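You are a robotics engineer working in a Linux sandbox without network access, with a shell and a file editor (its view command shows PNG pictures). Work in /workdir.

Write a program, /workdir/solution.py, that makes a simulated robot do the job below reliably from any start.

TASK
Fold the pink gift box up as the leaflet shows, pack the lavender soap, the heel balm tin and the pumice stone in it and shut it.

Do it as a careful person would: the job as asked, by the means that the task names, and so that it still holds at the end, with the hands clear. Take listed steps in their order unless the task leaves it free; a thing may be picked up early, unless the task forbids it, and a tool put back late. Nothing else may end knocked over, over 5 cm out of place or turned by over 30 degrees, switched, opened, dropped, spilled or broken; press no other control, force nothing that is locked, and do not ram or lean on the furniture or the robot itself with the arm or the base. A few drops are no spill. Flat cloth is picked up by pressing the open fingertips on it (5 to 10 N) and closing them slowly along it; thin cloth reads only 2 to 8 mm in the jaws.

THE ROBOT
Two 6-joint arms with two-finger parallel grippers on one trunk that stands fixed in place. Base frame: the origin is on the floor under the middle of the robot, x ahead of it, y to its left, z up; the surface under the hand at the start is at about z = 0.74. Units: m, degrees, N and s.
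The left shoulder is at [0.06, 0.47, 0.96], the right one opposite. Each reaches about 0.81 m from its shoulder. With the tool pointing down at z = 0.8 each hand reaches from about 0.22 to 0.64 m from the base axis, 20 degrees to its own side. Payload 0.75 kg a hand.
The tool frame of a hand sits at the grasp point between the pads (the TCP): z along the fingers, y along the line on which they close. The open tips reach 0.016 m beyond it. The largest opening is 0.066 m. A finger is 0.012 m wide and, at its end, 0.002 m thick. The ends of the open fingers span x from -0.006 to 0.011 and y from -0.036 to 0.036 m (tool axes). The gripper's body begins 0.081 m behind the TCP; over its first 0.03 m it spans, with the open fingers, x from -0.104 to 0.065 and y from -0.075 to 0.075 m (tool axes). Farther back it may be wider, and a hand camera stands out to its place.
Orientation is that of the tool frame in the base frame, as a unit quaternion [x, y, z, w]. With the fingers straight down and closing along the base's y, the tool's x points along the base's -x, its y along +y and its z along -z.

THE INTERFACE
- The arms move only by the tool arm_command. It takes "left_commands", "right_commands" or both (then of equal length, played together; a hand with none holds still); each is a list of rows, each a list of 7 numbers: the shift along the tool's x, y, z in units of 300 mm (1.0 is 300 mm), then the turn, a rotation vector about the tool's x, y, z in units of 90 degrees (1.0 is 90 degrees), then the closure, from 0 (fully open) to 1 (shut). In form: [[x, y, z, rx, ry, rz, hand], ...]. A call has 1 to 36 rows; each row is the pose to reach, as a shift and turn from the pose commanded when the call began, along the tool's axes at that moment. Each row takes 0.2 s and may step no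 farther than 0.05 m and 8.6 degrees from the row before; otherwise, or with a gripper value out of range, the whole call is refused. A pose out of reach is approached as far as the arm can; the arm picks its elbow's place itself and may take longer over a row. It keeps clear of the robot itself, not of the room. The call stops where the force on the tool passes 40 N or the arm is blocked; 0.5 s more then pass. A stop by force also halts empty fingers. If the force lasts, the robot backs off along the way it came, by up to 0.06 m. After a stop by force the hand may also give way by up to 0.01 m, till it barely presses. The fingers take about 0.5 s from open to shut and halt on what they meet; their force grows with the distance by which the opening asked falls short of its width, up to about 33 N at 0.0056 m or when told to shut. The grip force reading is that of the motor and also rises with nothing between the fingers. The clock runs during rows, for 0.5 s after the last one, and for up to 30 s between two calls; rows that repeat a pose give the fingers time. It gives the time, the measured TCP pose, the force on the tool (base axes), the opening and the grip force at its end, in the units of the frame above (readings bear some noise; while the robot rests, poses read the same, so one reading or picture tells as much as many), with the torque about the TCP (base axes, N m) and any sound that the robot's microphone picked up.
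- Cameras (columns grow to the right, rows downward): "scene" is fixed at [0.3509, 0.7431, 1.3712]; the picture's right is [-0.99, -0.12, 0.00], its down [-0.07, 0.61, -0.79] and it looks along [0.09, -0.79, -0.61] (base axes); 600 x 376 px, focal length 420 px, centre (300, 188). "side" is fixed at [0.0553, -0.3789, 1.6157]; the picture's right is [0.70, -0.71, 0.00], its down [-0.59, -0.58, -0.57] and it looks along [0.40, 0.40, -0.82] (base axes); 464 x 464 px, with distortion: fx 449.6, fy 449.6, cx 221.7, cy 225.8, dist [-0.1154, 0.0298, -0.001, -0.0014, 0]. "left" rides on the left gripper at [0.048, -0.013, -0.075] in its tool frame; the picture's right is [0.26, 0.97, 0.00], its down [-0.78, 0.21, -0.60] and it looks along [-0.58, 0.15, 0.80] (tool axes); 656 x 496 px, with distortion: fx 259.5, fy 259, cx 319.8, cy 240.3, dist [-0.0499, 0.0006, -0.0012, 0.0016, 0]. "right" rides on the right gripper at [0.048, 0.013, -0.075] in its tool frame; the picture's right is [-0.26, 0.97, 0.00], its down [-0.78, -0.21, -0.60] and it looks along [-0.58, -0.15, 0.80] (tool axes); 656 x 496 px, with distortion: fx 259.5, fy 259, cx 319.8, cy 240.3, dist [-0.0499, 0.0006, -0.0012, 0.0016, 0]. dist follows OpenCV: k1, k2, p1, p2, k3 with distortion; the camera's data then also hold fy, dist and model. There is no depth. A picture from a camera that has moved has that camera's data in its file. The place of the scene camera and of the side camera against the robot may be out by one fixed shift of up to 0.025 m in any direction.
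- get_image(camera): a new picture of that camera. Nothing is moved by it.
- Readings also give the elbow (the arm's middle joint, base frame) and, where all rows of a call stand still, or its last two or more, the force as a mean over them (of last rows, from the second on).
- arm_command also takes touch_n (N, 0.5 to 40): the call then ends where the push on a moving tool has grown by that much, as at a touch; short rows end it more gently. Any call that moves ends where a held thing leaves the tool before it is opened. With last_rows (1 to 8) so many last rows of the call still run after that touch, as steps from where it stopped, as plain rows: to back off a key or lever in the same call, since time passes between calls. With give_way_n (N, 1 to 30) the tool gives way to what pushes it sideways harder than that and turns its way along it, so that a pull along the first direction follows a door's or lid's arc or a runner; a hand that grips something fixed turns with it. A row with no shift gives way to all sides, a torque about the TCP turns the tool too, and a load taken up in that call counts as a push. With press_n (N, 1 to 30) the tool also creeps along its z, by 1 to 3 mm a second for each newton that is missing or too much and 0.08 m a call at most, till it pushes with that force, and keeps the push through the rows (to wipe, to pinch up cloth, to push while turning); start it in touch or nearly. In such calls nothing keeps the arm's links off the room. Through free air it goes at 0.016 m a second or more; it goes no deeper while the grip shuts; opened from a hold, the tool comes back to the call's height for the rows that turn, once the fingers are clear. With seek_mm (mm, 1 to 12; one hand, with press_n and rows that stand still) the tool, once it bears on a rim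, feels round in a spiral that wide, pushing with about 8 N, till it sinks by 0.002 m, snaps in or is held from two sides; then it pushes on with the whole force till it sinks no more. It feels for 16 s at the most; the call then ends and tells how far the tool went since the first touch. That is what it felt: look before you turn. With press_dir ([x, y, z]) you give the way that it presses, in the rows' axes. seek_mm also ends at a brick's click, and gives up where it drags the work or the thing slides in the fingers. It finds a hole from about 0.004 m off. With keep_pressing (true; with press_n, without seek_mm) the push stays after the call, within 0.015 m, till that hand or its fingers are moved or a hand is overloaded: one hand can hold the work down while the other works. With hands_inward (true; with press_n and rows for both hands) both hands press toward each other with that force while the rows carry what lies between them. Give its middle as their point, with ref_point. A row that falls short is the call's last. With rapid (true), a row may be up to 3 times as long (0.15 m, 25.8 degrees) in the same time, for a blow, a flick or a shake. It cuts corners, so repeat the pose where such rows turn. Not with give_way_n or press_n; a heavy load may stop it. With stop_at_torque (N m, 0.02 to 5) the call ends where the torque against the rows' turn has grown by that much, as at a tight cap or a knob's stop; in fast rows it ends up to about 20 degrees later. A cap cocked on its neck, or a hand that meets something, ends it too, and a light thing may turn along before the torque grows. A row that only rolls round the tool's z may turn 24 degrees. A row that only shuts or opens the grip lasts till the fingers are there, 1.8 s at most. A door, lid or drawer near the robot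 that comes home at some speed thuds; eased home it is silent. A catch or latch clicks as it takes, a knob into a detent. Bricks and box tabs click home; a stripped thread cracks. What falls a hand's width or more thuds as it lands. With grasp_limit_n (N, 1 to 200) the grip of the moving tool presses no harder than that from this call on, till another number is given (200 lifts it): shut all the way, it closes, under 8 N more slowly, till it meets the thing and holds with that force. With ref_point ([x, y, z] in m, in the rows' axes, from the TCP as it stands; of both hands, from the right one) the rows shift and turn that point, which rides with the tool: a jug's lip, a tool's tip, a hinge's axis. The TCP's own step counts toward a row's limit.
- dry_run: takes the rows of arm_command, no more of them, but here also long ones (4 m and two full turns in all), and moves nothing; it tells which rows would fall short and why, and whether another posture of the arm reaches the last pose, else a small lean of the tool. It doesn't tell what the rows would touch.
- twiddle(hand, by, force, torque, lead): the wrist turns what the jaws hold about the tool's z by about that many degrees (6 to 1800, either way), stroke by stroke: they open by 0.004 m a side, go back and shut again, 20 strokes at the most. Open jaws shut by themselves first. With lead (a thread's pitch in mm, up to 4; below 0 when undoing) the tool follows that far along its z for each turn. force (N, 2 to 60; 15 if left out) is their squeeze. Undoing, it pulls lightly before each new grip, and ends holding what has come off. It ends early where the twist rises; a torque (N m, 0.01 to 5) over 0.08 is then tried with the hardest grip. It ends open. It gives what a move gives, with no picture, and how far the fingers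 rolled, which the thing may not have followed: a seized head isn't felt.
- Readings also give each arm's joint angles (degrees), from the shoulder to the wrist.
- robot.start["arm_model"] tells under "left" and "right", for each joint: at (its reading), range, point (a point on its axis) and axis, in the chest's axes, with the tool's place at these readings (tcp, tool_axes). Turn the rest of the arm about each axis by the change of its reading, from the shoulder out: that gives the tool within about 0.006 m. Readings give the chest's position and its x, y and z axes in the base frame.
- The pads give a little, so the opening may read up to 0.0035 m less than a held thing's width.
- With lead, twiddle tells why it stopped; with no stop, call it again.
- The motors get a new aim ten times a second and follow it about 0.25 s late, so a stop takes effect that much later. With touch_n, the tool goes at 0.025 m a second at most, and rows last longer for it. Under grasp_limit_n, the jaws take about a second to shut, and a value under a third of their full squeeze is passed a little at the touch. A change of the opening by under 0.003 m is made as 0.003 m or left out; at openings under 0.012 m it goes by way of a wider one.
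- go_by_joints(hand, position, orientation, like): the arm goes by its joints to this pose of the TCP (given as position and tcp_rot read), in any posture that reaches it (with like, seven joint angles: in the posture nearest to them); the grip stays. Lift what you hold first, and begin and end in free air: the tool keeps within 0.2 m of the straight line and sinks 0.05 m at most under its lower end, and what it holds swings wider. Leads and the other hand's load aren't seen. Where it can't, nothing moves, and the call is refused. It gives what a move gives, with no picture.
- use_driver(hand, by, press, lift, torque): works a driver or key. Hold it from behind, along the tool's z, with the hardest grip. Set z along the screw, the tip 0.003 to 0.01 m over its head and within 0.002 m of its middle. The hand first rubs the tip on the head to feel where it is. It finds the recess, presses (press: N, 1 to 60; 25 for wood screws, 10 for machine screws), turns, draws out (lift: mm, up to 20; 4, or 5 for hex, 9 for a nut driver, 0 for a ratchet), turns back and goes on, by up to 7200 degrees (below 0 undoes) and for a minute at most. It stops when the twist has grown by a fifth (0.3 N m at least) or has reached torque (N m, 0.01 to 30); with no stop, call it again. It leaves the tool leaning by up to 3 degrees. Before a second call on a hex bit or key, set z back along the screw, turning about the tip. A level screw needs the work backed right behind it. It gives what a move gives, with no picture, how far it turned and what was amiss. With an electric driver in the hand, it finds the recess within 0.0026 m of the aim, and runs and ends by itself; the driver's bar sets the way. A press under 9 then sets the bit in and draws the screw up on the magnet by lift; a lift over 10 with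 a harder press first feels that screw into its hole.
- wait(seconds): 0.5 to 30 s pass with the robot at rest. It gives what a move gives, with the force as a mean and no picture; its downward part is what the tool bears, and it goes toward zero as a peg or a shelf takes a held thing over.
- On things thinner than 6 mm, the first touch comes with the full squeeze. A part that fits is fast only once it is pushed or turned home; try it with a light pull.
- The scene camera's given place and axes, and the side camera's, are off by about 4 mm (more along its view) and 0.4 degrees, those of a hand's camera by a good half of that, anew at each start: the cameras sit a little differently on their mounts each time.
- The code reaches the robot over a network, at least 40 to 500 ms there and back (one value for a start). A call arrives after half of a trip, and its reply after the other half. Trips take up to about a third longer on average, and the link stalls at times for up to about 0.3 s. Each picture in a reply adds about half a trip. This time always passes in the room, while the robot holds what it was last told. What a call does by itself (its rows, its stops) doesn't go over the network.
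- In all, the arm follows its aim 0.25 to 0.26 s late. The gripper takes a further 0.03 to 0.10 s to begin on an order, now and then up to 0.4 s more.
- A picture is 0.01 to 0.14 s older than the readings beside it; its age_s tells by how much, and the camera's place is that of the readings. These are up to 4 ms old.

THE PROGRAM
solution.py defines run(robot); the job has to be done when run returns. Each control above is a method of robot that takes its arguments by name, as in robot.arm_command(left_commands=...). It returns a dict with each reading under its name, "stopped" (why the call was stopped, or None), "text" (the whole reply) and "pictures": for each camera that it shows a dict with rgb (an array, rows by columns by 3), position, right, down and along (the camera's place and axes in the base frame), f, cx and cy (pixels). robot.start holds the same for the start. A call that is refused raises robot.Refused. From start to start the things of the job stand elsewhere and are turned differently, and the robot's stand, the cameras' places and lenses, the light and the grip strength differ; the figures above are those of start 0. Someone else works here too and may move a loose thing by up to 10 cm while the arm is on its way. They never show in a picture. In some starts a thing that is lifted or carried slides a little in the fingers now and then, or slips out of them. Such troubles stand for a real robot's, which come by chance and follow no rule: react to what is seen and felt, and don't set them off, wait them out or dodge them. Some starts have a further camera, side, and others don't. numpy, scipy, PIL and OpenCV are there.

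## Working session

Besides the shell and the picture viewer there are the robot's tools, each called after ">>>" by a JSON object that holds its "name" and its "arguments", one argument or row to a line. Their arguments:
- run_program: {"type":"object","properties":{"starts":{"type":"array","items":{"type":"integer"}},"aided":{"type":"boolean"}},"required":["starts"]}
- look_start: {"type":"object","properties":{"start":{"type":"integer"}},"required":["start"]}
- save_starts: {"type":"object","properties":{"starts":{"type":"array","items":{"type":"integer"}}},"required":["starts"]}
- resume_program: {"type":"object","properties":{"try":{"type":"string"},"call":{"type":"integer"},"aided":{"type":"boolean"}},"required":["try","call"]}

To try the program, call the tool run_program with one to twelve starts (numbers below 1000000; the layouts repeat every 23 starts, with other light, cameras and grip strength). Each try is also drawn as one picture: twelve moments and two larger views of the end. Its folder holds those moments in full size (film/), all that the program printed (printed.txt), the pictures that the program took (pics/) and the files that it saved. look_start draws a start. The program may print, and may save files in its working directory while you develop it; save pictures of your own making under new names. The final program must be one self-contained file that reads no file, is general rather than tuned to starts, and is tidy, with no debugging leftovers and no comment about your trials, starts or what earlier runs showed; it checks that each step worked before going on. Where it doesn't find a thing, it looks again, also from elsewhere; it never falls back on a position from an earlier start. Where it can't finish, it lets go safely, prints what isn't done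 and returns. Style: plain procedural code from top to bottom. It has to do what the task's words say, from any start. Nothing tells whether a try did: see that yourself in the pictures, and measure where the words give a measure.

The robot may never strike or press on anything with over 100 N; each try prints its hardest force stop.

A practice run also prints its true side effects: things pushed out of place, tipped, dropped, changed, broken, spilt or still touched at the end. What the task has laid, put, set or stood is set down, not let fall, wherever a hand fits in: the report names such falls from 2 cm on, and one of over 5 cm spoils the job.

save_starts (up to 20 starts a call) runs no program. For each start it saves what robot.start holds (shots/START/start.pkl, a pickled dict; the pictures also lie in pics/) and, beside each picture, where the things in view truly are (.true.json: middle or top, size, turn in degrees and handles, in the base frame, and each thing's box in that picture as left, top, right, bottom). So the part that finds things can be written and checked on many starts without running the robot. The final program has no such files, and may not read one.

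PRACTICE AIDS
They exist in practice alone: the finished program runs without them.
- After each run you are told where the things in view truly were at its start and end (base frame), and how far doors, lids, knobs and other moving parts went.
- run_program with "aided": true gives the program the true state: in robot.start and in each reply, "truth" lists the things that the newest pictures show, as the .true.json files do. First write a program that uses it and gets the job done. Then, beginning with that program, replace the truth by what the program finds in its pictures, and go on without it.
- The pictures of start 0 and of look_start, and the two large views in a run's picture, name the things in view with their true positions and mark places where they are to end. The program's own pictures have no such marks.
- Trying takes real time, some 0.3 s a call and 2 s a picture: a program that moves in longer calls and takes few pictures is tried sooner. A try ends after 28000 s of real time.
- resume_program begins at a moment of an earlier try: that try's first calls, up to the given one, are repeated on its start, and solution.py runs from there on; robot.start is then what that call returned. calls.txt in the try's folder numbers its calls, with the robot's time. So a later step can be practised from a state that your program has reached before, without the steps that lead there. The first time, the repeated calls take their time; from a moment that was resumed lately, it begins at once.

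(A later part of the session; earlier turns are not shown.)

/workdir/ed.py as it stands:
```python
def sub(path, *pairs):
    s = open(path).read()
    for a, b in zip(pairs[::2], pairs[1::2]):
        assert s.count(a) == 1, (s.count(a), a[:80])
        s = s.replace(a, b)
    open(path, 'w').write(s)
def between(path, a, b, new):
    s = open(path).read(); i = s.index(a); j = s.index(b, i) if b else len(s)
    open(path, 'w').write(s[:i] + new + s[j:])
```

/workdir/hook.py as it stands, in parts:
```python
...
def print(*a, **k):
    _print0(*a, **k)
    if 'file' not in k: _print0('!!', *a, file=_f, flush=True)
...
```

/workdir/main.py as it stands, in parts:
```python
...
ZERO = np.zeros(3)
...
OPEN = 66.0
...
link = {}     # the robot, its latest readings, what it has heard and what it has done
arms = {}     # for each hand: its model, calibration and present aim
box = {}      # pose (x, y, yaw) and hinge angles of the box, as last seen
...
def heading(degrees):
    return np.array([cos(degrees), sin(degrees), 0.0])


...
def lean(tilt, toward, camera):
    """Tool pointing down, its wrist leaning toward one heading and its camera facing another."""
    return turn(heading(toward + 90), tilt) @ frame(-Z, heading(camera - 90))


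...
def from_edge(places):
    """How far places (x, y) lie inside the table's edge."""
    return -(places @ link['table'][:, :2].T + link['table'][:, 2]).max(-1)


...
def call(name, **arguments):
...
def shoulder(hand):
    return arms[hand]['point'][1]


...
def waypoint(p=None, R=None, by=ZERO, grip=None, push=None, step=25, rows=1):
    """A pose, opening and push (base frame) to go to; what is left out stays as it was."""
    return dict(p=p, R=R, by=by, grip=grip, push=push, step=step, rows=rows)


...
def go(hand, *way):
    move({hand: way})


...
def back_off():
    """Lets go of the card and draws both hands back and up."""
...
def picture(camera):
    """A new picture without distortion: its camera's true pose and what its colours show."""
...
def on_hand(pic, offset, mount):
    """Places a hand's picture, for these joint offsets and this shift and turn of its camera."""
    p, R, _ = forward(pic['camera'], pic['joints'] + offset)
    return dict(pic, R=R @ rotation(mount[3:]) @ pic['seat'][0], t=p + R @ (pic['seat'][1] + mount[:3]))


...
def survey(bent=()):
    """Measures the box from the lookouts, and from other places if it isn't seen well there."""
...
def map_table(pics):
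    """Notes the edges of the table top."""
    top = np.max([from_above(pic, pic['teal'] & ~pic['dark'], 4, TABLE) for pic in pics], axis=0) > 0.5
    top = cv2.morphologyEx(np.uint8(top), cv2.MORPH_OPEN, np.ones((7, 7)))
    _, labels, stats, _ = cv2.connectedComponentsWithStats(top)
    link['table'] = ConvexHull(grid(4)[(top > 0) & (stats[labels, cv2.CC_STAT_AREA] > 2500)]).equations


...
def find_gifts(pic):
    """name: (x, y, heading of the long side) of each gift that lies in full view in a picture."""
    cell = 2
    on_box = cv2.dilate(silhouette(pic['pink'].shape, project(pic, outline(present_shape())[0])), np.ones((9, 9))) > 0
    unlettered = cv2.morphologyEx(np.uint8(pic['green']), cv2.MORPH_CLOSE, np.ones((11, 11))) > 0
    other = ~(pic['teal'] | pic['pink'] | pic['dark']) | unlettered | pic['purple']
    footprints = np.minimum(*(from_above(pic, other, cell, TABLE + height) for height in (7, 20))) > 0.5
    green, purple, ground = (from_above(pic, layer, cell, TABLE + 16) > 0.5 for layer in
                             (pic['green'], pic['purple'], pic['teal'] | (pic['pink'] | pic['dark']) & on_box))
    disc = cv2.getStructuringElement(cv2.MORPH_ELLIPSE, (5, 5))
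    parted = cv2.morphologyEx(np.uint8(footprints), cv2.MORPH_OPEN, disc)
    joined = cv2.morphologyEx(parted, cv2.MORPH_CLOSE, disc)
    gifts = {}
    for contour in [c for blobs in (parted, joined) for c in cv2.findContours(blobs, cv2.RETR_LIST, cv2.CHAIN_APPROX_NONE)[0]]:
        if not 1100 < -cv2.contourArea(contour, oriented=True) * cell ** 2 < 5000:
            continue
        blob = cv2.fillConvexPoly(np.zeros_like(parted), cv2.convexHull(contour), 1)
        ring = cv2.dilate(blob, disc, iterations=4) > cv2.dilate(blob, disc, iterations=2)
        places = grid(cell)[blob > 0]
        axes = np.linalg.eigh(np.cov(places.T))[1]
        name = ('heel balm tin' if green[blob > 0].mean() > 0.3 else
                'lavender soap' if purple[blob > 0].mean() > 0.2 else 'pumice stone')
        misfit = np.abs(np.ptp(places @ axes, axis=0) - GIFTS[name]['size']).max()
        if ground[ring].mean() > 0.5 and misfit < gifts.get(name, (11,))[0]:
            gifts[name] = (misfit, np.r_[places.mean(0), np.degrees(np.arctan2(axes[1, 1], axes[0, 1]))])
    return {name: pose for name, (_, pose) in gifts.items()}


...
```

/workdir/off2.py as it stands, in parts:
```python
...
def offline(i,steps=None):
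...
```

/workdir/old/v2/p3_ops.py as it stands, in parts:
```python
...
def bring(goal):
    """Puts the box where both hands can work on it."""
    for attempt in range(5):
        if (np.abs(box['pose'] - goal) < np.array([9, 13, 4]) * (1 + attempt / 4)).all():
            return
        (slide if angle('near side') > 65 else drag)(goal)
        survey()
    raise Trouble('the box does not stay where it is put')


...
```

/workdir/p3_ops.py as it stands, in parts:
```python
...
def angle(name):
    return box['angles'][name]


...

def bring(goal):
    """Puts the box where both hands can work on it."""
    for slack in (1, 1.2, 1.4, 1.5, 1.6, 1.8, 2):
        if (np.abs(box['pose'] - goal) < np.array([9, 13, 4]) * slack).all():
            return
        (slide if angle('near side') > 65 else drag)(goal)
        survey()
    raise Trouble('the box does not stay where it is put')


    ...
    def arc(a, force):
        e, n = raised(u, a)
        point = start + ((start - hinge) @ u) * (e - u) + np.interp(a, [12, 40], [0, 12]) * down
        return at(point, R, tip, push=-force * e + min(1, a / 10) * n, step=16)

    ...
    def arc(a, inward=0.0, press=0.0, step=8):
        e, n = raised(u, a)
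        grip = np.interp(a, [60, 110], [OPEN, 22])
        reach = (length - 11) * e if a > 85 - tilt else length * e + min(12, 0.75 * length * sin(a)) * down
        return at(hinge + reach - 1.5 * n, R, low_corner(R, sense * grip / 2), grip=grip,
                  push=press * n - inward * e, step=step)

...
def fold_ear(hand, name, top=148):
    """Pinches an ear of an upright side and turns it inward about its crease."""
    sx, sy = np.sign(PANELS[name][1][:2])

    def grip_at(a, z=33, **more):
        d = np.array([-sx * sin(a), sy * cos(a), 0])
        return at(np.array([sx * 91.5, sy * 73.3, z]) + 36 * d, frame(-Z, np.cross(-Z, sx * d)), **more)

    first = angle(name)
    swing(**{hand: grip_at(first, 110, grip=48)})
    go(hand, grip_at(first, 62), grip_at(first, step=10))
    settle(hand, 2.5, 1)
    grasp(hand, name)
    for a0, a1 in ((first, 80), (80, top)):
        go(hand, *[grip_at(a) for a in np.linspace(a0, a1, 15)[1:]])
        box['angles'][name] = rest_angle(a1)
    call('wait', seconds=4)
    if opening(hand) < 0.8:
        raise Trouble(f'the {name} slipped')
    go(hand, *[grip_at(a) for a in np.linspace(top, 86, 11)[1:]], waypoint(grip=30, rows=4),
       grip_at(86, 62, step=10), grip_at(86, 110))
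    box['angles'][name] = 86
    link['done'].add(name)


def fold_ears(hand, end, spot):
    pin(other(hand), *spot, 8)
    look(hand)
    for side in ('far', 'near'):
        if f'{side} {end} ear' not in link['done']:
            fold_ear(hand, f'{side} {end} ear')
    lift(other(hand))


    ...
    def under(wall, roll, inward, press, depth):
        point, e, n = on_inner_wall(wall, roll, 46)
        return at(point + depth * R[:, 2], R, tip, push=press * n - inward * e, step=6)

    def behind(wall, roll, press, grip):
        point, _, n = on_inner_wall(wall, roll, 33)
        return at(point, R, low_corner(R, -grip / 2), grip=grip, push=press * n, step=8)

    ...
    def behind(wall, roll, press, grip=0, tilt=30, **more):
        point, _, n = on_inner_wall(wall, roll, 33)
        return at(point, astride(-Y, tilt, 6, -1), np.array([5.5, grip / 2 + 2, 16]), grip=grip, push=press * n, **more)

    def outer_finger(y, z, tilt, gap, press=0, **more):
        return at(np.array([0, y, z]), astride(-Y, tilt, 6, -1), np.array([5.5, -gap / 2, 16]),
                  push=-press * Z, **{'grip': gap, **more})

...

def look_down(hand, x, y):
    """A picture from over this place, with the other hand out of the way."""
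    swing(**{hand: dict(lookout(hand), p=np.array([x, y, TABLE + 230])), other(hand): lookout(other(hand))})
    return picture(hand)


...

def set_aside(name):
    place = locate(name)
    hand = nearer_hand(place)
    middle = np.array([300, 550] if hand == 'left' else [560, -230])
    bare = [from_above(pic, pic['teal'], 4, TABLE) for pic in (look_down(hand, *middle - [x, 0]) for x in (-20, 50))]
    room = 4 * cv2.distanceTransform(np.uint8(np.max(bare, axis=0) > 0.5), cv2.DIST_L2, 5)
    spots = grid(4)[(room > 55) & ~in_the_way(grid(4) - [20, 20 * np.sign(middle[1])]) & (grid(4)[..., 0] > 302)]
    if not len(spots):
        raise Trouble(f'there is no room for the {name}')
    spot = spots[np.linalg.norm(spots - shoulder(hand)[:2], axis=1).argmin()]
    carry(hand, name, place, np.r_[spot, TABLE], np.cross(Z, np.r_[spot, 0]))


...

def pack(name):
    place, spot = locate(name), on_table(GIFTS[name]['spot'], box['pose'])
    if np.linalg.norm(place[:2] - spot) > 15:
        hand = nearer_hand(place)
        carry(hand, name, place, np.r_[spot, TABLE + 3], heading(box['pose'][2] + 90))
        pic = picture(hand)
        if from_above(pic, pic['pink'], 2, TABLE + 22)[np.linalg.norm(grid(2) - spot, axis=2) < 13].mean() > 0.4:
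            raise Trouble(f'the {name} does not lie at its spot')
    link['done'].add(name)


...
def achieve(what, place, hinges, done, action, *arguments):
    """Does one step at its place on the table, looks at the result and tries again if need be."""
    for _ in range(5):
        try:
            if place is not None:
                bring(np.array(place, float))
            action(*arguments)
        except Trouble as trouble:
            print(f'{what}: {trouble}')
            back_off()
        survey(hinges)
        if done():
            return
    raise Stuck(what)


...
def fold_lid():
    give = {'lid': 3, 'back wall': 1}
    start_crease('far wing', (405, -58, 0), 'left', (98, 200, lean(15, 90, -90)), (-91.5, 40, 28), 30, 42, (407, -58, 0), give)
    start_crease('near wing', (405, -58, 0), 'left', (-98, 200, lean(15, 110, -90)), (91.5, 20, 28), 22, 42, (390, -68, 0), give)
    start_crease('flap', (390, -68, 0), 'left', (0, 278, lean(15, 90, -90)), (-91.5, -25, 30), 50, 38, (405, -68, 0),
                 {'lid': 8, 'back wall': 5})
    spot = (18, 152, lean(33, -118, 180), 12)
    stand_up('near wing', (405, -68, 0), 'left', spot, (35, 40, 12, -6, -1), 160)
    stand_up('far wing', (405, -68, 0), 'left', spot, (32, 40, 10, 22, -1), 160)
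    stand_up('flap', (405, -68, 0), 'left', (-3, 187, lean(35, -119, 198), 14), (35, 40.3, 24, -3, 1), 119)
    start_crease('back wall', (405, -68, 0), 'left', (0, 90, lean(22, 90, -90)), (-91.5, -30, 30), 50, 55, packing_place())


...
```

```bash
cd /workdir && python3 - <<'E'
from ed import *
sub('p3_ops.py',"    first = angle(name)\n","    first = max(angle(name), -15)    # the wrist rolls no farther; the closing fingers bring the ear along\n")
E
./mk 99 None "['']"; cat > off3.py <<'E'
"reach sweep over the corners of the placing tolerance"
import off2,sys,itertools,io,contextlib
import main as M, numpy as np
off2.metrics=lambda Q,card=None:{}; off2.cardpts=lambda:None
import importlib
k=float(sys.argv[2])
for c in itertools.product((-1,1),repeat=3):
    saved=dict(vars(M)); d=np.array(c)*[9,13,4]*k
    M.bring=lambda goal:M.box.update(pose=np.array(goal)+d)
    out=io.StringIO()
    ach=M.achieve
    def once(what,place,hinges,done,action,*a):
        try:
            if place is not None: M.bring(place)
            action(*a)
        except M.Trouble as t: print('XX',what,t); M.back_off()
        M.survey(hinges)
    M.achieve=once
    with contextlib.redirect_stdout(out): off2.offline(int(sys.argv[1]))
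    vars(M).update(saved)
    print(d,*[l for l in out.getvalue().split('\n') if l.startswith(('XX','Stop','Back','step','turn'))],sep='\n   ',flush=True)
E
time (python3 off3.py 6 1 > o6.txt 2>&1 & python3 off3.py 21 1 > o21.txt 2>&1 & wait); cat o6.txt; echo; cat o21.txt
```

```text
[ -9. -13.  -4.]
[ -9. -13.   4.]
[-9. 13. -4.]
[-9. 13.  4.]
[  9. -13.  -4.]
   XX folding the far side the left hand cannot reach [530.  49. 782.]
   XX folding the back ears in the left hand cannot reach [486.  42. 789.]
[  9. -13.   4.]
   XX starting the crease of the front wall the left hand cannot reach [304. -44. 846.]
[ 9. 13. -4.]
   XX starting the crease of the flap the right hand cannot reach [314.  37. 977.]
[ 9. 13.  4.]
   XX starting the crease of the near side the right hand cannot reach [505.  14. 860.]
   XX starting the crease of the far wing the right hand cannot reach [398.  -6. 897.]

[ -9. -13.  -4.]
[ -9. -13.   4.]
[-9. 13. -4.]
[-9. 13.  4.]
[  9. -13.  -4.]
   XX folding the far side the left hand cannot reach [530.  49. 782.]
   XX folding the back ears in the left hand cannot reach [486.  42. 789.]
[  9. -13.   4.]
[ 9. 13. -4.]
   XX starting the crease of the flap the right hand cannot reach [314.  37. 977.]
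[ 9. 13.  4.]
   XX starting the crease of the near side the right hand cannot reach [505.  14. 860.]
   XX folding the front ears in the right hand cannot reach [469. -29. 789.]
   XX locking the inner wall the right hand cannot reach [420.  -6. 766.]
   Backing off: the right hand cannot reach [424.  -9. 877.]
   XX starting the crease of the far wing the right hand cannot reach [398.  -6. 897.]
real	1m51.224s
user	2m44.828s
sys	0m0.979s
```

```bash
cd /workdir && ./S 051_start43 17 'carry|hover_over|settle|grasp' 150 | head -24; ./S 051_start51 19 'carry|grasp' 150 | head -30; grep -h "carry/grasp" runs/05[01]*/log.txt runs/047*/log.txt | grep -o "w=[0-9.]*" | sort | uniq -c | awk '{printf "%s×%s ", $2,$1}'
```

```text
S17 call 424 t=981 real=1581 packing the heel balm tin
 gifts 162 right lave [-9 0.4 2.5] heel [-7.5 1.6 -1] pumi [-7.7 2.1 0.1]
.427 swing r [74.1 -185.4 98.4] [0.5 0.1 0.4] [-7.2 -4.5 0.5] w=65.9/0 [389 -38 1]
.428 r [73.3 -185.2 58.6] [-0.3 0.2 0.6] [0.7 1.5 2.1] w=65.9/0 [389 -38 1]
 gifts 163 right lave [-9.3 0.9 12.5] heel [-7.5 0.9 11.7]
.430 r [73.2 -185.3 38] [-0.4 0.8 -0.1] [0.2 0.8 1.8] w=65.9/0 [389 -38 1]
.431 r [73.3 -185.6 7.9] [-0.3 0.4 -0.1] [0.5 1 1.8] w=65.9/0 [389 -38 1]
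.432 r [72.9 -186.2 6.3] [-0.6 -0.1 -1.7] [-0.4 0.9 1.2] w=0.0/25 [389 -38 1]
.433 r [72.4 -186.4 6.3] [-1.2 -0.3 -1.7] [0 0.5 1.6] w=65.9/0 [389 -38 1]
!! packing the heel balm tin: the fingers missed the heel balm tin
 59 survey [380.1 -38.1 0.9] [-8.9 -0.1 -0.1] 492/0.97 fbe=93(84)
 gifts 167 right lave [-8.7 0.8 -0.8] heel [-9.2 1.8 -14.3] pumi [-8 2 -0.2]
.442 swing r [115.3 -150.1 96.4] [-1.2 -1.3 -1.6] [-8.2 -6.4 0.4] w=65.9/0 [389 -38 1]
.443 r [116.2 -149.4 58] [-0.4 -0.5 0] [2.5 1.2 2.9] w=65.9/0 [389 -38 1]
 gifts 168 right heel [-7.6 1.5 23.1]
.445 r [116.7 -148.9 36.8] [-1.4 0.3 -1.2] [1.6 0.9 3] w=65.9/0 [389 -38 1]
.446 r [116.4 -149 6.4] [-1.7 0.2 -1.6] [-1.7 -0.6 2.3] w=65.9/0 [389 -38 1]
.447 r [116.1 -148.7 6] [-2 0.5 -2.1] [1.7 -0.6 2.1] w=50.3/33 [389 -38 1]
.448 r [116.4 -148.7 75.7] [-1.6 0.5 -2.3] [0.2 -0.5 -3.8] w=50.3/33 [389 -38 1]
.449 swing r [-47.1 -17.5 81.8] [-1.1 0.5 -1.2] [6 8.9 -2.1] w=50.3/33 [389 -38 1]
 60 [380 -36.9 1] [-9 1.1 0] 290/0.99 fbe=93(84)
.452 r [-48 -19.1 63.3] [-2 -0.1 0.3] [-0.2 -1.2 1.7] w=50.3/34 [389 -38 1]
.453 r [-48.4 -18.1 10.4] [-2.4 0.9 0.4] [0.9 1.4 4.8] w=50.3/33 [389 -38 1]
.454 r [-47.2 -19.4 99.7] [-1.1 -0.3 -1.3] [-0.1 -0.4 -3.4] w=65.9/0 [389 -38 1]
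S19 call 456 t=953 real=1523 packing the lavender soap
 gifts 172 right lave [-5.1 1.9 -2.1] pumi [-6.3 3.8 3.7]
.460 hover_over r [182.8 -209.8 58] [1.1 -1.7 -0] [0.5 0.6 2.4] w=65.7/0 [386 -43 0]
 gifts 173 right lave [0.2 -8 11.9]
.463 hover_over r [190.7 -139 58.3] [0.6 -0.1 0.2] [0.3 0.6 3] w=65.7/0 [386 -43 0]
 gifts 174 right lave [-6 4 0.7]
.466 hover_over r [184.8 -109.4 57.3] [0 0.5 -1.3] [2.1 0.8 1.8] w=65.7/0 [386 -43 0]
 gifts 175 right lave [-6.2 3.6 0.1]
.468 r [184.3 -109.4 38.6] [-0.3 0.8 -0] [0.8 -0.1 3.6] w=65.7/0 [386 -43 0]
.469 r [184.6 -109.7 7.5] [-0 0.6 -1.1] [-1.2 -1.3 2.3] w=65.7/0 [386 -43 0]
.470 r [184 -109.7 5.8] [-0.6 0.6 -2.8] [-1.5 -2 2.2] w=45.4/22 [386 -43 0]
 STOP 471 pack/carry stopped in row 6 (right hand): the held thing left the tool
.472 r [185.1 -108.7 78] [1.3 0.6 0.1] [3.3 1.5 0.9] w=66.0/0 [386 -43 0]
!! packing the lavender soap: stopped in row 6 (right hand): the held thing left the tool
 61 survey [380.1 -41.5 0.1] [-5.9 1.5 0.1] 468/0.94 nw=85(91) fbe=92(84)
 gifts 179 right lave [-5.9 2 0.5] pumi [-6.1 3.7 4.5]
.484 hover_over r [185.8 -103.5 58.9] [0.9 -1.8 0.1] [0.5 0.3 1.9] w=66.0/0 [386 -43 0]
 gifts 180 right lave [-5 4.1 0.5]
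.486 r [188.5 -101.1 41.8] [2.5 -1.5 3.1] [0.5 -0.5 1.6] w=66.0/0 [386 -43 0]
.487 settle r [185.9 -99.7 37.6] [0 -0.1 -1.2] [0.5 -0.6 2] w=66.0/0 [386 -43 0]
.488 r [185.2 -99.8 7.9] [-0.7 -0.3 -0.9] [1.5 0.4 2.6] w=66.0/0 [386 -43 0]
.489 r [181.9 -100.8 3] [-3.7 -1.2 -5.8] [-4.6 -2.4 1.4] w=45.4/22 [386 -43 0]
.490 r [183.7 -98.7 75.2] [-1.9 0.9 -3.5] [1 0.9 -4.9] w=45.4/21 [386 -43 0]
.491 swing r [-1.9 36.1 80.9] [-1.9 1.2 -2.8] [7.3 11.5 -4] w=45.4/22 [386 -43 0]
 62 [380.4 -40.8 0.3] [-5.6 2.2 0.3] 289/0.94 nw=85(91) fbe=92(84)
.494 r [-1.4 35.1 62.8] [-1.2 0.9 -0.9] [0.9 1.1 1.9] w=45.4/22 [386 -43 0]
.495 r [-2 32.7 7.4] [-1.8 -1.5 -3.4] [0.4 0.7 1.9] w=45.4/22 [386 -43 0]
.496 r [-1.5 35.5 100.1] [-1.3 1.1 -1.6] [0.1 0.9 -4] w=65.9/0 [386 -43 0]
 63 survey [380.4 -41.4 0.1] [-5.6 1.6 0.1] 473/0.94 nw=85(91) fbe=92(84)
w=0.0×1 w=39.2×3 w=39.3×2 w=39.4×4 w=39.5×3 w=39.6×2 w=39.7×1 w=39.8×1 w=40.4×1 w=40.6×1 w=40.8×1 w=45.1×4 w=45.2×4 w=45.3×3 w=45.4×3 w=46.9×1 w=47.2×1 w=47.4×1 w=48.2×1 w=48.3×1 w=48.4×3 w=48.6×2 w=48.8×1 w=49.2×1 w=49.5×1 w=50.2×3 w=50.3×1 w=50.4×2 w=50.5×1 w=50.6×1 w=52.9×1 
```

```bash
cd /workdir && grep -l "has been moved" runs/0[345]*/log.txt; python3 - <<'E'
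from ed import *
sub('p3_ops.py','''def bring(goal):
    """Puts the box where both hands can work on it."""
    for slack in (1, 1.2, 1.4, 1.5, 1.6, 1.8, 2):''','''def bring(goal, exactly=False):
    """Puts the box where both hands can work on it."""
    for slack in (0.6 if exactly else 1, 1, 1.2, 1.4, 1.6, 1.8, 2):''',
'''    for _ in range(5):
        try:
            if place is not None:
                bring(np.array(place, float))''','''    for attempt in range(5):
        try:
            if place is not None:
                bring(np.array(place, float), exactly=attempt > 0)''',
"packing\n\n\ndef look_down","packing\n\ndef look_down")
E
./mk 99 None "['']"; awk 'length>120 {print FILENAME":"FNR": "length": "$0}' p1_base.py p2_vision.py p3_ops.py; python3 -m pyflakes main.py 2>&1 | head; python3 - <<'E'
import re,glob,pickle,numpy as np
np.set_printoptions(precision=1,suppress=True)
nom={'starting the crease of the far side':(405,40),'folding the far side':(405,40),'starting the crease of the near side':(402,36),'folding the near side':(406,10),'folding the back ears in':(402,10),'folding the front ears in':(382,0),'starting the crease of the front wall':(384,4),'raising the front wall':(388,26),'locking the inner wall':(388,26),'starting the crease of the far wing':(405,-58),'starting the crease of the near wing':(405,-58),'starting the crease of the flap':(390,-68),'folding the near wing':(405,-68),'folding the far wing':(405,-68),'folding the flap':(405,-68),'starting the crease of the back wall':(405,-68)}
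D={k:[] for k in nom}; N={k:[] for k in nom}
for f in glob.glob('runs/05[01]*/log.txt'):
    cur=None
    for l in open(f):
        m=re.match(r'S\d+ call.*real=\d+ (.*)',l)
        if m: cur=m.group(1); n=0
        if ' survey ' in l: n+=1
        m=re.match(r'\s+\d+ pin \[([^\]]*)\]',l)
        if m and cur in nom: D[cur].append(np.array(m.group(1).split(),float)-[*nom[cur],0]); 
        if '/pin ' in l and cur in nom: N[cur].append(n); cur=None
for k in nom: print(k,len(D[k]),np.min(D[k],0),np.max(D[k],0),''.join(map(str,N[k])))
E
```

```text
p2_vision.py:337: 128:     map_table([picture('scene')] + [on_hand(pic, arms[pic['camera']]['offset'], arms[pic['camera']]['mount']) for pic in taken])
p2_vision.py:360: 127:     for contour in [c for blobs in (parted, joined) for c in cv2.findContours(blobs, cv2.RETR_LIST, cv2.CHAIN_APPROX_NONE)[0]]:
p3_ops.py:50: 121:     fit = (from_edge(places) > 20) & (places[..., 0] > 290) & (np.linalg.norm(places - shoulder(hand)[:2], axis=2) < 635)
p3_ops.py:151: 132:     go(hand, arc(0, thrust), waypoint(), *[arc(a, np.interp(a, [20, 45], [thrust, 3])) for a in (1, 2.5, *np.linspace(5, top, 14))],
p3_ops.py:154: 125:     go(hand, *[arc(a, 0) for a in (11, 7, 3)], at(outside + 10 * u + 10 * Z, R, tip, push=ZERO, step=8), waypoint(by=90 * Z))
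p3_ops.py:282: 122:     go(hand, under(first, 0, 2, 0, 9), under(first + 8, 10, 3, 1, 11), under(35, 15, 2, 2, 13), under(45, 15, 0, 2.5, 14),
p3_ops.py:283: 125:        behind(60, 15, 2.5, 66), behind(75, 15, 2.5, 60), behind(88, 15, 3, 45), behind(90, 25, 4, 35), behind(90, 45, 4, 30))
p3_ops.py:333: 125:     go(hand, outer_finger(-78, 10, 0, 9, grip=0, rows=3), outer_finger(-88, 10, 0, 30, rows=4), waypoint(by=65 * Z, step=15))
p3_ops.py:338: 124:         go(hand, outer_finger(-72, 52, 5, 0, step=4), waypoint(push=-20 * Z, rows=6), waypoint(rows=4), waypoint(push=ZERO))
p3_ops.py:386: 125:     closing = heading(90 + np.degrees(np.arctan2(max(y, 0), x)) if name == 'heel balm tin' else (long_side + 125) % 180 - 35)
p3_ops.py:433: 127:     go(hand, waypoint(p_goal, grip=width + 7, push=ZERO, rows=4), waypoint(by=50 * Z, step=10), waypoint(by=40 * Z, grip=OPEN))
p3_ops.py:600: 124:         achieve(f'folding the {end} ears in', place, sorted(ears), lambda: ears <= link['done'], fold_ears, hand, end, spot)
p3_ops.py:615: 127:     start_crease('far wing', (405, -58, 0), 'left', (98, 200, lean(15, 90, -90)), (-91.5, 40, 28), 30, 42, (407, -58, 0), give)
p3_ops.py:616: 129:     start_crease('near wing', (405, -58, 0), 'left', (-98, 200, lean(15, 110, -90)), (91.5, 20, 28), 22, 42, (390, -68, 0), give)
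p3_ops.py:623: 123:     start_crease('back wall', (405, -68, 0), 'left', (0, 90, lean(22, 90, -90)), (-91.5, -30, 30), 50, 55, packing_place())
python3.13: No module named pyflakes
starting the crease of the far side 10 [ -7.3 -11.3  -4.3] [9.6 1.8 4. ] 3221321111321122
folding the far side 10 [-0.1 -6.  -3.5] [7.2 0.7 2.6] 1100111000100001
starting the crease of the near side 12 [ 2.  -0.5 -1.4] [9.2 8.1 3.4] 1000000000001000
folding the near side 11 [-4.3 -0.2 -0.4] [-0.4  3.4  0.6] 0000000000000000
folding the back ears in 9 [ 0.8 -0.1 -0.6] [3.9 2.1 0.5] 0000000000000000
folding the front ears in 9 [-0.4 -4.8 -0.3] [2.6 1.5 0.4] 111111111111111
starting the crease of the front wall 9 [-6.2 -9.7 -0.8] [23.6 32.8  0.1] 000010000000000
raising the front wall 10 [-1.  -3.  -1.1] [ 8.7 13.4  0.2] 000000000000000
locking the inner wall 10 [-1.6 -3.3 -1.1] [ 9.3 13.   0.1] 000000000000000
starting the crease of the far wing 11 [-0.9 -4.3 -0.5] [2.  4.5 0.4] 111111111111111
starting the crease of the near wing 8 [ 0.1 -0.7 -0.5] [3.1 2.9 0.5] 000000000000000
starting the crease of the flap 11 [-3.4 -1.8 -0. ] [0.6 1.6 0.5] 000000000000000
folding the near wing 10 [-4.   0.2 -0.4] [1.2 5.  0.7] 000000000000000
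folding the far wing 10 [-4.8  0.1 -1.7] [1.7 2.9 0. ] 000000000000000
folding the flap 11 [-2.3  0.2 -1.4] [1.1 4.3 0.7] 000000000000000
starting the crease of the back wall 14 [ 0.1 -0.3 -1.3] [3.  7.7 0.6] 000000000000000
```

```bash
cd /workdir && mkdir -p old/v3 && cp p?_*.py old/v3/ && python3 - <<'E'
from ed import *
sub('p2_vision.py',
"""    map_table([picture('scene')] + [on_hand(pic, arms[pic['camera']]['offset'], arms[pic['camera']]['mount']) for pic in taken])
""","""    taken = [on_hand(pic, arms[pic['camera']]['offset'], arms[pic['camera']]['mount']) for pic in taken]
    map_table([picture('scene'), *taken])
""",
"""    gifts = {}
    for contour in [c for blobs in (parted, joined) for c in cv2.findContours(blobs, cv2.RETR_LIST, cv2.CHAIN_APPROX_NONE)[0]]:
""","""    contours = [cv2.findContours(blobs, cv2.RETR_LIST, cv2.CHAIN_APPROX_NONE)[0] for blobs in (parted, joined)]
    gifts = {}
    for contour in (*contours[0], *contours[1]):
""")
sub('p3_ops.py',
"""    fit = (from_edge(places) > 20) & (places[..., 0] > 290) & (np.linalg.norm(places - shoulder(hand)[:2], axis=2) < 635)
""","""    reach = np.linalg.norm(places - shoulder(hand)[:2], axis=2)
    fit = (from_edge(places) > 20) & (places[..., 0] > 290) & (reach < 635)
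""",
"""    go(hand, arc(0, thrust), waypoint(), *[arc(a, np.interp""","""    go(hand, arc(0, thrust), waypoint(),
       *[arc(a, np.interp""",
"""push=ZERO, step=8), waypoint(by=90 * Z))""","""push=ZERO, step=8),
       waypoint(by=90 * Z))""",
"""under(35, 15, 2, 2, 13), under(45, 15, 0, 2.5, 14),
       behind(60, 15, 2.5, 66), behind(75, 15, 2.5, 60), behind(88, 15, 3, 45), behind(90, 25, 4, 35), behind(90, 45, 4, 30))""",
"""under(35, 15, 2, 2, 13),
       under(45, 15, 0, 2.5, 14), behind(60, 15, 2.5, 66), behind(75, 15, 2.5, 60), behind(88, 15, 3, 45),
       behind(90, 25, 4, 35), behind(90, 45, 4, 30))""",
"""outer_finger(-88, 10, 0, 30, rows=4), waypoint(by=65""","""outer_finger(-88, 10, 0, 30, rows=4),
       waypoint(by=65""",
"""waypoint(push=-20 * Z, rows=6), waypoint(rows=4), waypoint(push=ZERO))""","""waypoint(push=-20 * Z, rows=6), waypoint(rows=4),
           waypoint(push=ZERO))""",
"""    closing = heading(90 + np.degrees(np.arctan2(max(y, 0), x)) if name == 'heel balm tin' else (long_side + 125) % 180 - 35)
""","""    if name == 'heel balm tin':    # it is round, so the hand may turn as suits it
        closing = heading(90 + np.degrees(np.arctan2(max(y, 0), x)))
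    else:
        closing = heading((long_side + 125) % 180 - 35)
""",
"""waypoint(by=50 * Z, step=10), waypoint(by=40 * Z, grip=OPEN))""","""waypoint(by=50 * Z, step=10),
       waypoint(by=40 * Z, grip=OPEN))""",
"""lambda: ears <= link['done'], fold_ears, hand, end, spot)""","""lambda: ears <= link['done'],
                fold_ears, hand, end, spot)""",
"""(98, 200, lean(15, 90, -90)), (-91.5""","""(98, 200, lean(15, 90, -90)),
                 (-91.5""",
"""(-98, 200, lean(15, 110, -90)), (91.5""","""(-98, 200, lean(15, 110, -90)),
                 (91.5""",
"""(0, 278, lean(15, 90, -90)), (-91.5, -25, 30), 50, 38, (405, -68, 0),
                 {'lid'""","""(0, 278, lean(15, 90, -90)),
                 (-91.5, -25, 30), 50, 38, (405, -68, 0), {'lid'""",
"""(0, 90, lean(22, 90, -90)), (-91.5""","""(0, 90, lean(22, 90, -90)),
                 (-91.5""",
'''def fold_ears(hand, end, spot):
''','''def fold_ears(hand, end, spot):
    """Folds in both ears at one end while the other hand holds the box down."""
''',
'''def set_aside(name):
''','''def set_aside(name):
    """Moves a gift to the nearest bare spot of the table that is out of the way."""
''',
'''def pack(name):
''','''def pack(name):
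    """Lays a gift at its spot in the box and checks that it hides the floor there."""
''')
E
./mk 99 None "['']"; awk 'length>120 {print FILENAME":"FNR}' main.py; python3 off2.py 6 | tail -3; cp main.py solution.py; wc solution.py; md5sum solution.py
```

```text
  tight ['run:1488', 'shut_lid:1478', 'shut:1374'] {'r.items': 6}
The box is folded, packed and shut.
calls 259 time 869 pics 150
 1493  8789 67826 solution.py
37df83aa534cc513f2f249e8fb969202  solution.py
```

>>> {"name": "run_program", "arguments": {
  "starts": [113,118,115,121,123,124,125,126,127,129,131,136]
}}

```text
start 113: the program ran to its end; ended at 1105 s after 643 calls; force stops 0; side effects: none; picture: runs/052_start113/film.png
truly, at the start (base frame, m): pink gift box middle [0.35, 0.18, 0.741], turned 48.0 degrees; lavender soap middle [0.659, 0.107, 0.752], turned -21.0 degrees; pink gift box inside top [0.349, 0.181, 0.743], turned 48.0 degrees; heel balm tin middle [0.574, 0.221, 0.752], turned -49.0 degrees; pumice stone middle [0.503, -0.048, 0.751], turned -38.0 degrees; pink gift box right side middle [0.428, 0.265, 0.741], turned to 0.0 degrees (shut 90.0, open 0.0); pink gift box right back ear middle [0.354, 0.333, 0.741], turned to 0.0 degrees (shut 90.0, open 0.0); pink gift box back wall middle [0.276, 0.248, 0.741], turned to -0.0 degrees (shut 90.0, open 0.0); pink gift box right front ear middle [0.504, 0.196, 0.741], turned to -0.0 degrees (shut 90.0, open 0.0); pink gift box front wall middle [0.424, 0.112, 0.741], turned to -0.0 degrees (shut 90.0, open 0.0); pink gift box wall top middle [0.445, 0.093, 0.741], turned to -0.0 degrees (shut 90.0, open 0.0); pink gift box right lid wing middle [0.274, 0.392, 0.741], turned to 0.0 degrees (shut 90.0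, open 0.0); pink gift box lid middle [0.205, 0.312, 0.741], turned to 0.0 degrees (shut 90.0, open 0.0); pink gift box left side middle [0.272, 0.094, 0.741], turned to 0.0 degrees (shut 90.0, open 0.0); pink gift box left front ear middle [0.348, 0.025, 0.741], turned to -0.0 degrees (shut 90.0, open 0.0); pink gift box left back ear middle [0.198, 0.162, 0.741], turned to 0.0 degrees (shut 90.0, open 0.0)
truly, at the end (base frame, m): pink gift box middle [0.416, 0.026, 0.741], turned 2.0 degrees; lavender soap middle [0.419, 0.059, 0.755], turned 5.0 degrees; pink gift box inside top [0.416, 0.028, 0.743], turned 2.0 degrees; heel balm tin middle [0.369, 0.003, 0.755], turned -70.0 degrees; pumice stone middle [0.463, 0.003, 0.754], turned -1.0 degrees; pink gift box wall top middle [0.418, -0.047, 0.789], turned to 93.7 degrees (shut 90.0, open 0.0); pink gift box back wall middle [0.413, 0.104, 0.766], turned to 87.4 degrees (shut 90.0, open 0.0); pink gift box left back ear middle [0.349, 0.098, 0.766], turned to 89.4 degrees (shut 90.0, open 0.0); pink gift box front wall middle [0.418, -0.051, 0.766], turned to 89.4 degrees (shut 90.0, open 0.0); pink gift box left front ear middle [0.355, -0.049, 0.766], turned to 89.6 degrees (shut 90.0, open 0.0); pink gift box lid flap middle [0.417, -0.039, 0.77], turned to 87.0 degrees (shut 90.0, open 0.0); pink gift box inner wall middle [0.418, -0.044, 0.765], turned to 85.5 degrees (shut 90.0, open 0.0); pink gift box right back ear middle [0.478, 0.101, 0.765], turned to 89.4 degrees (shut 90.0, open 0.0); pink gift box right front ear middle [0.48, -0.046, 0.765], turned to 89.6 degrees (shut 90.0, open 0.0); pink gift box lid middle [0.415, 0.033, 0.79], turned to 92.5 degrees (shut 90.0, open 0.0); pink gift box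 left lid wing middle [0.33, 0.028, 0.771], turned to 93.3 degrees (shut 90.0, open 0.0)
truly, parts that move: pink gift box right side turns from 90 (shut) to 0 (open) degrees: 0 at the start, 0 to 146.7 on the way, 90.1 at the end; pink gift box right back ear turns from 90 (shut) to 0 (open) degrees: 0 at the start, -27.9 to 148 on the way, 89.4 at the end; pink gift box back wall turns from 90 (shut) to 0 (open) degrees: -0 at the start, -1.9 to 90.5 on the way, 87.4 at the end; pink gift box right front ear turns from 90 (shut) to 0 (open) degrees: -0 at the start, -27.9 to 145.8 on the way, 89.6 at the end; pink gift box front wall turns from 90 (shut) to 0 (open) degrees: -0 at the start, -0.1 to 90.7 on the way, 89.4 at the end; pink gift box wall top turns from 90 (shut) to 0 (open) degrees: -0 at the start, -0 to 98 on the way, 93.7 at the end; pink gift box right lid wing turns from 90 (shut) to 0 (open) degrees: 0 at the start, 0 to 161 on the way, 94.2 at the end; pink gift box lid turns from 90 (shut) to 0 (open) degrees: 0 at the start, -1.5 to 92.5 on the way, 92.5 at the end
The box is folded, packed and shut.

start 118: the program ran to its end; ended at 1197 s after 638 calls; force stops 0; side effects: none; picture: runs/052_start118/film.png
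truly, at the start (base frame, m): pink gift box middle [0.343, 0.138, 0.741], turned 72.0 degrees; lavender soap middle [0.598, 0.068, 0.752], turned -15.0 degrees; pink gift box inside top [0.342, 0.138, 0.743], turned 72.0 degrees; heel balm tin middle [0.581, -0.033, 0.752], turned -48.0 degrees; pumice stone middle [0.543, -0.108, 0.751], turned -39.0 degrees; pink gift box right side middle [0.379, 0.248, 0.741], turned to 0.0 degrees (shut 90.0, open 0.0); pink gift box right back ear middle [0.284, 0.279, 0.741], turned to 0.0 degrees (shut 90.0, open 0.0); pink gift box right front ear middle [0.476, 0.216, 0.741], turned to -0.0 degrees (shut 90.0, open 0.0); pink gift box back wall middle [0.247, 0.169, 0.741], turned to -0.0 degrees (shut 90.0, open 0.0); pink gift box front wall middle [0.439, 0.106, 0.741], turned to -0.0 degrees (shut 90.0, open 0.0); pink gift box left front ear middle [0.405, -0.004, 0.741], turned to -0.0 degrees (shut 90.0, open 0.0); pink gift box wall top middle [0.465, 0.098, 0.741], turned to -0.0 degrees (shut 90.0, open 0.0); pink gift box right lid wing middle [0.186, 0.3, 0.741], turned to 0.0 degrees (shut 90.0, open 0.0); pink gift box left side middle [0.307, 0.028, 0.741], turned to 0.0 degrees (shut 90.0, open 0.0); pink gift box inner wall middle [0.491, 0.09, 0.741], turned to -0.0 degrees (shut 90.0, open 0.0); pink gift box lid middle [0.157, 0.199, 0.741], turned to -0.0 degrees (shut 90.0, open 0.0)
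truly, at the end (base frame, m): pink gift box middle [0.384, -0.03, 0.741], turned 1.0 degrees; lavender soap middle [0.304, 0.515, 0.752], turned 60.0 degrees; pink gift box inside top [0.384, -0.029, 0.743], turned 1.0 degrees; heel balm tin middle [0.337, -0.049, 0.755], turned -60.0 degrees; pumice stone middle [0.732, -0.195, 0.751], turned 1.0 degrees; pink gift box lid flap middle [0.38, 0.231, 0.815], turned to 70.1 degrees (shut 90.0, open 0.0); pink gift box wall top middle [0.385, -0.104, 0.79], turned to 86.9 degrees (shut 90.0, open 0.0); pink gift box right lid wing middle [0.466, 0.16, 0.794], turned to 97.5 degrees (shut 90.0, open 0.0); pink gift box lid middle [0.381, 0.161, 0.776], turned to -1.0 degrees (shut 90.0, open 0.0); pink gift box left lid wing middle [0.295, 0.158, 0.794], turned to 93.3 degrees (shut 90.0, open 0.0); pink gift box front wall middle [0.385, -0.107, 0.766], turned to 89.4 degrees (shut 90.0, open 0.0); pink gift box inner wall middle [0.385, -0.1, 0.766], turned to 92.2 degrees (shut 90.0, open 0.0); pink gift box right front ear middle [0.447, -0.103, 0.766], turned to 89.6 degrees (shut 90.0, open 0.0); pink gift box left front ear middle [0.323, -0.105, 0.765], turned to 89.6 degrees (shut 90.0, open 0.0); pink gift box right side middle [0.476, -0.029, 0.766], turned to 89.4 degrees (shut 90.0, open 0.0); pink gift box left side middle [0.293, -0.032, 0.766], turned to 90.7 degrees (shut 90.0, open 0.0)
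truly, parts that move: pink gift box right side turns from 90 (shut) to 0 (open) degrees: 0 at the start, 0 to 142 on the way, 89.4 at the end; pink gift box right back ear turns from 90 (shut) to 0 (open) degrees: 0 at the start, -16.3 to 146.2 on the way, 84.3 at the end; pink gift box right front ear turns from 90 (shut) to 0 (open) degrees: -0 at the start, -16.4 to 148.1 on the way, 89.6 at the end; pink gift box back wall turns from 90 (shut) to 0 (open) degrees: -0 at the start, -1.7 to 24.4 on the way, 17.1 at the end; pink gift box front wall turns from 90 (shut) to 0 (open) degrees: -0 at the start, -0 to 90.6 on the way, 89.4 at the end; pink gift box left front ear turns from 90 (shut) to 0 (open) degrees: -0 at the start, -33.9 to 148 on the way, 89.6 at the end; pink gift box wall top turns from 90 (shut) to 0 (open) degrees: -0 at the start, -0 to 97.5 on the way, 86.9 at the end; pink gift box right lid wing turns from 90 (shut) to 0 (open) degrees: 0 at the start, 0 to 165.3 on the way, 97.5 at the end
packing the pumice stone: the fingers missed the pumice stone
packing the pumice stone: the fingers missed the pumice stone
packing the pumice stone: the fingers missed the pumice stone
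packing the pumice stone: the fingers missed the pumice stone
packing the pumice stone: the fingers missed the pumice stone
Stopped at: packing the pumice stone. Not done: packing the gifts, shutting the box

start 115: the program ran to its end; ended at 1011 s after 526 calls; force stops 0; side effects: none; picture: runs/052_start115/film.png
truly, at the start (base frame, m): pink gift box middle [0.387, 0.055, 0.741], turned -22.0 degrees; lavender soap middle [0.637, -0.223, 0.752], turned -93.0 degrees; pink gift box inside top [0.388, 0.056, 0.743], turned -22.0 degrees; heel balm tin middle [0.539, -0.236, 0.752], turned -118.0 degrees; pumice stone middle [0.375, -0.272, 0.751], turned -98.0 degrees; pink gift box left side middle [0.279, 0.097, 0.741], turned to 0.0 degrees (shut 90.0, open 0.0); pink gift box back wall middle [0.424, 0.149, 0.741], turned to -0.0 degrees (shut 90.0, open 0.0); pink gift box left back ear middle [0.316, 0.19, 0.741], turned to 0.0 degrees (shut 90.0, open 0.0); pink gift box front wall middle [0.35, -0.039, 0.741], turned to -0.0 degrees (shut 90.0, open 0.0); pink gift box left front ear middle [0.242, 0.002, 0.741], turned to -0.0 degrees (shut 90.0, open 0.0); pink gift box wall top middle [0.34, -0.064, 0.741], turned to -0.0 degrees (shut 90.0, open 0.0); pink gift box right side middle [0.495, 0.012, 0.741], turned to 0.0 degrees (shut 90.0, open 0.0); pink gift box inner wall middle [0.33, -0.089, 0.741], turned to 0.0 degrees (shut 90.0, open 0.0); pink gift box right back ear middle [0.531, 0.106, 0.741], turned to 0.0 degrees (shut 90.0, open 0.0); pink gift box lid middle [0.459, 0.237, 0.741], turned to 0.0 degrees (shut 90.0, open 0.0); pink gift box left lid wing middle [0.362, 0.279, 0.741], turned to 0.0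 degrees (shut 90.0, open 0.0)
truly, at the end (base frame, m): pink gift box middle [0.374, -0.03, 0.741], turned 1.0 degrees; lavender soap middle [0.369, 0.0, 0.755], turned 1.0 degrees; pink gift box inside top [0.374, -0.029, 0.743], turned 1.0 degrees; heel balm tin middle [0.326, -0.052, 0.755], turned -117.0 degrees; pink gift box wall top middle [0.375, -0.104, 0.79], turned to 89.3 degrees (shut 90.0, open 0.0); pink gift box front wall middle [0.375, -0.107, 0.766], turned to 89.4 degrees (shut 90.0, open 0.0); pink gift box inner wall middle [0.375, -0.1, 0.766], turned to 89.9 degrees (shut 90.0, open 0.0); pink gift box lid flap middle [0.375, -0.095, 0.768], turned to 86.5 degrees (shut 90.0, open 0.0); pink gift box right front ear middle [0.437, -0.103, 0.766], turned to 89.6 degrees (shut 90.0, open 0.0); pink gift box left front ear middle [0.312, -0.104, 0.766], turned to 89.6 degrees (shut 90.0, open 0.0); pink gift box lid middle [0.374, -0.023, 0.789], turned to 93.1 degrees (shut 90.0, open 0.0); pink gift box right lid wing middle [0.458, -0.025, 0.771], turned to 99.3 degrees (shut 90.0, open 0.0); pink gift box right side middle [0.465, -0.029, 0.766], turned to 89.6 degrees (shut 90.0, open 0.0); pink gift box left lid wing middle [0.287, -0.027, 0.77], turned to 91.4 degrees (shut 90.0, open 0.0); pink gift box back wall middle [0.373, 0.047, 0.766], turned to 87.4 degrees (shut 90.0, open 0.0); pink gift box left side middle [0.282, -0.031, 0.766], turned to 89.6 degrees (shut 90.0, open 0.0)
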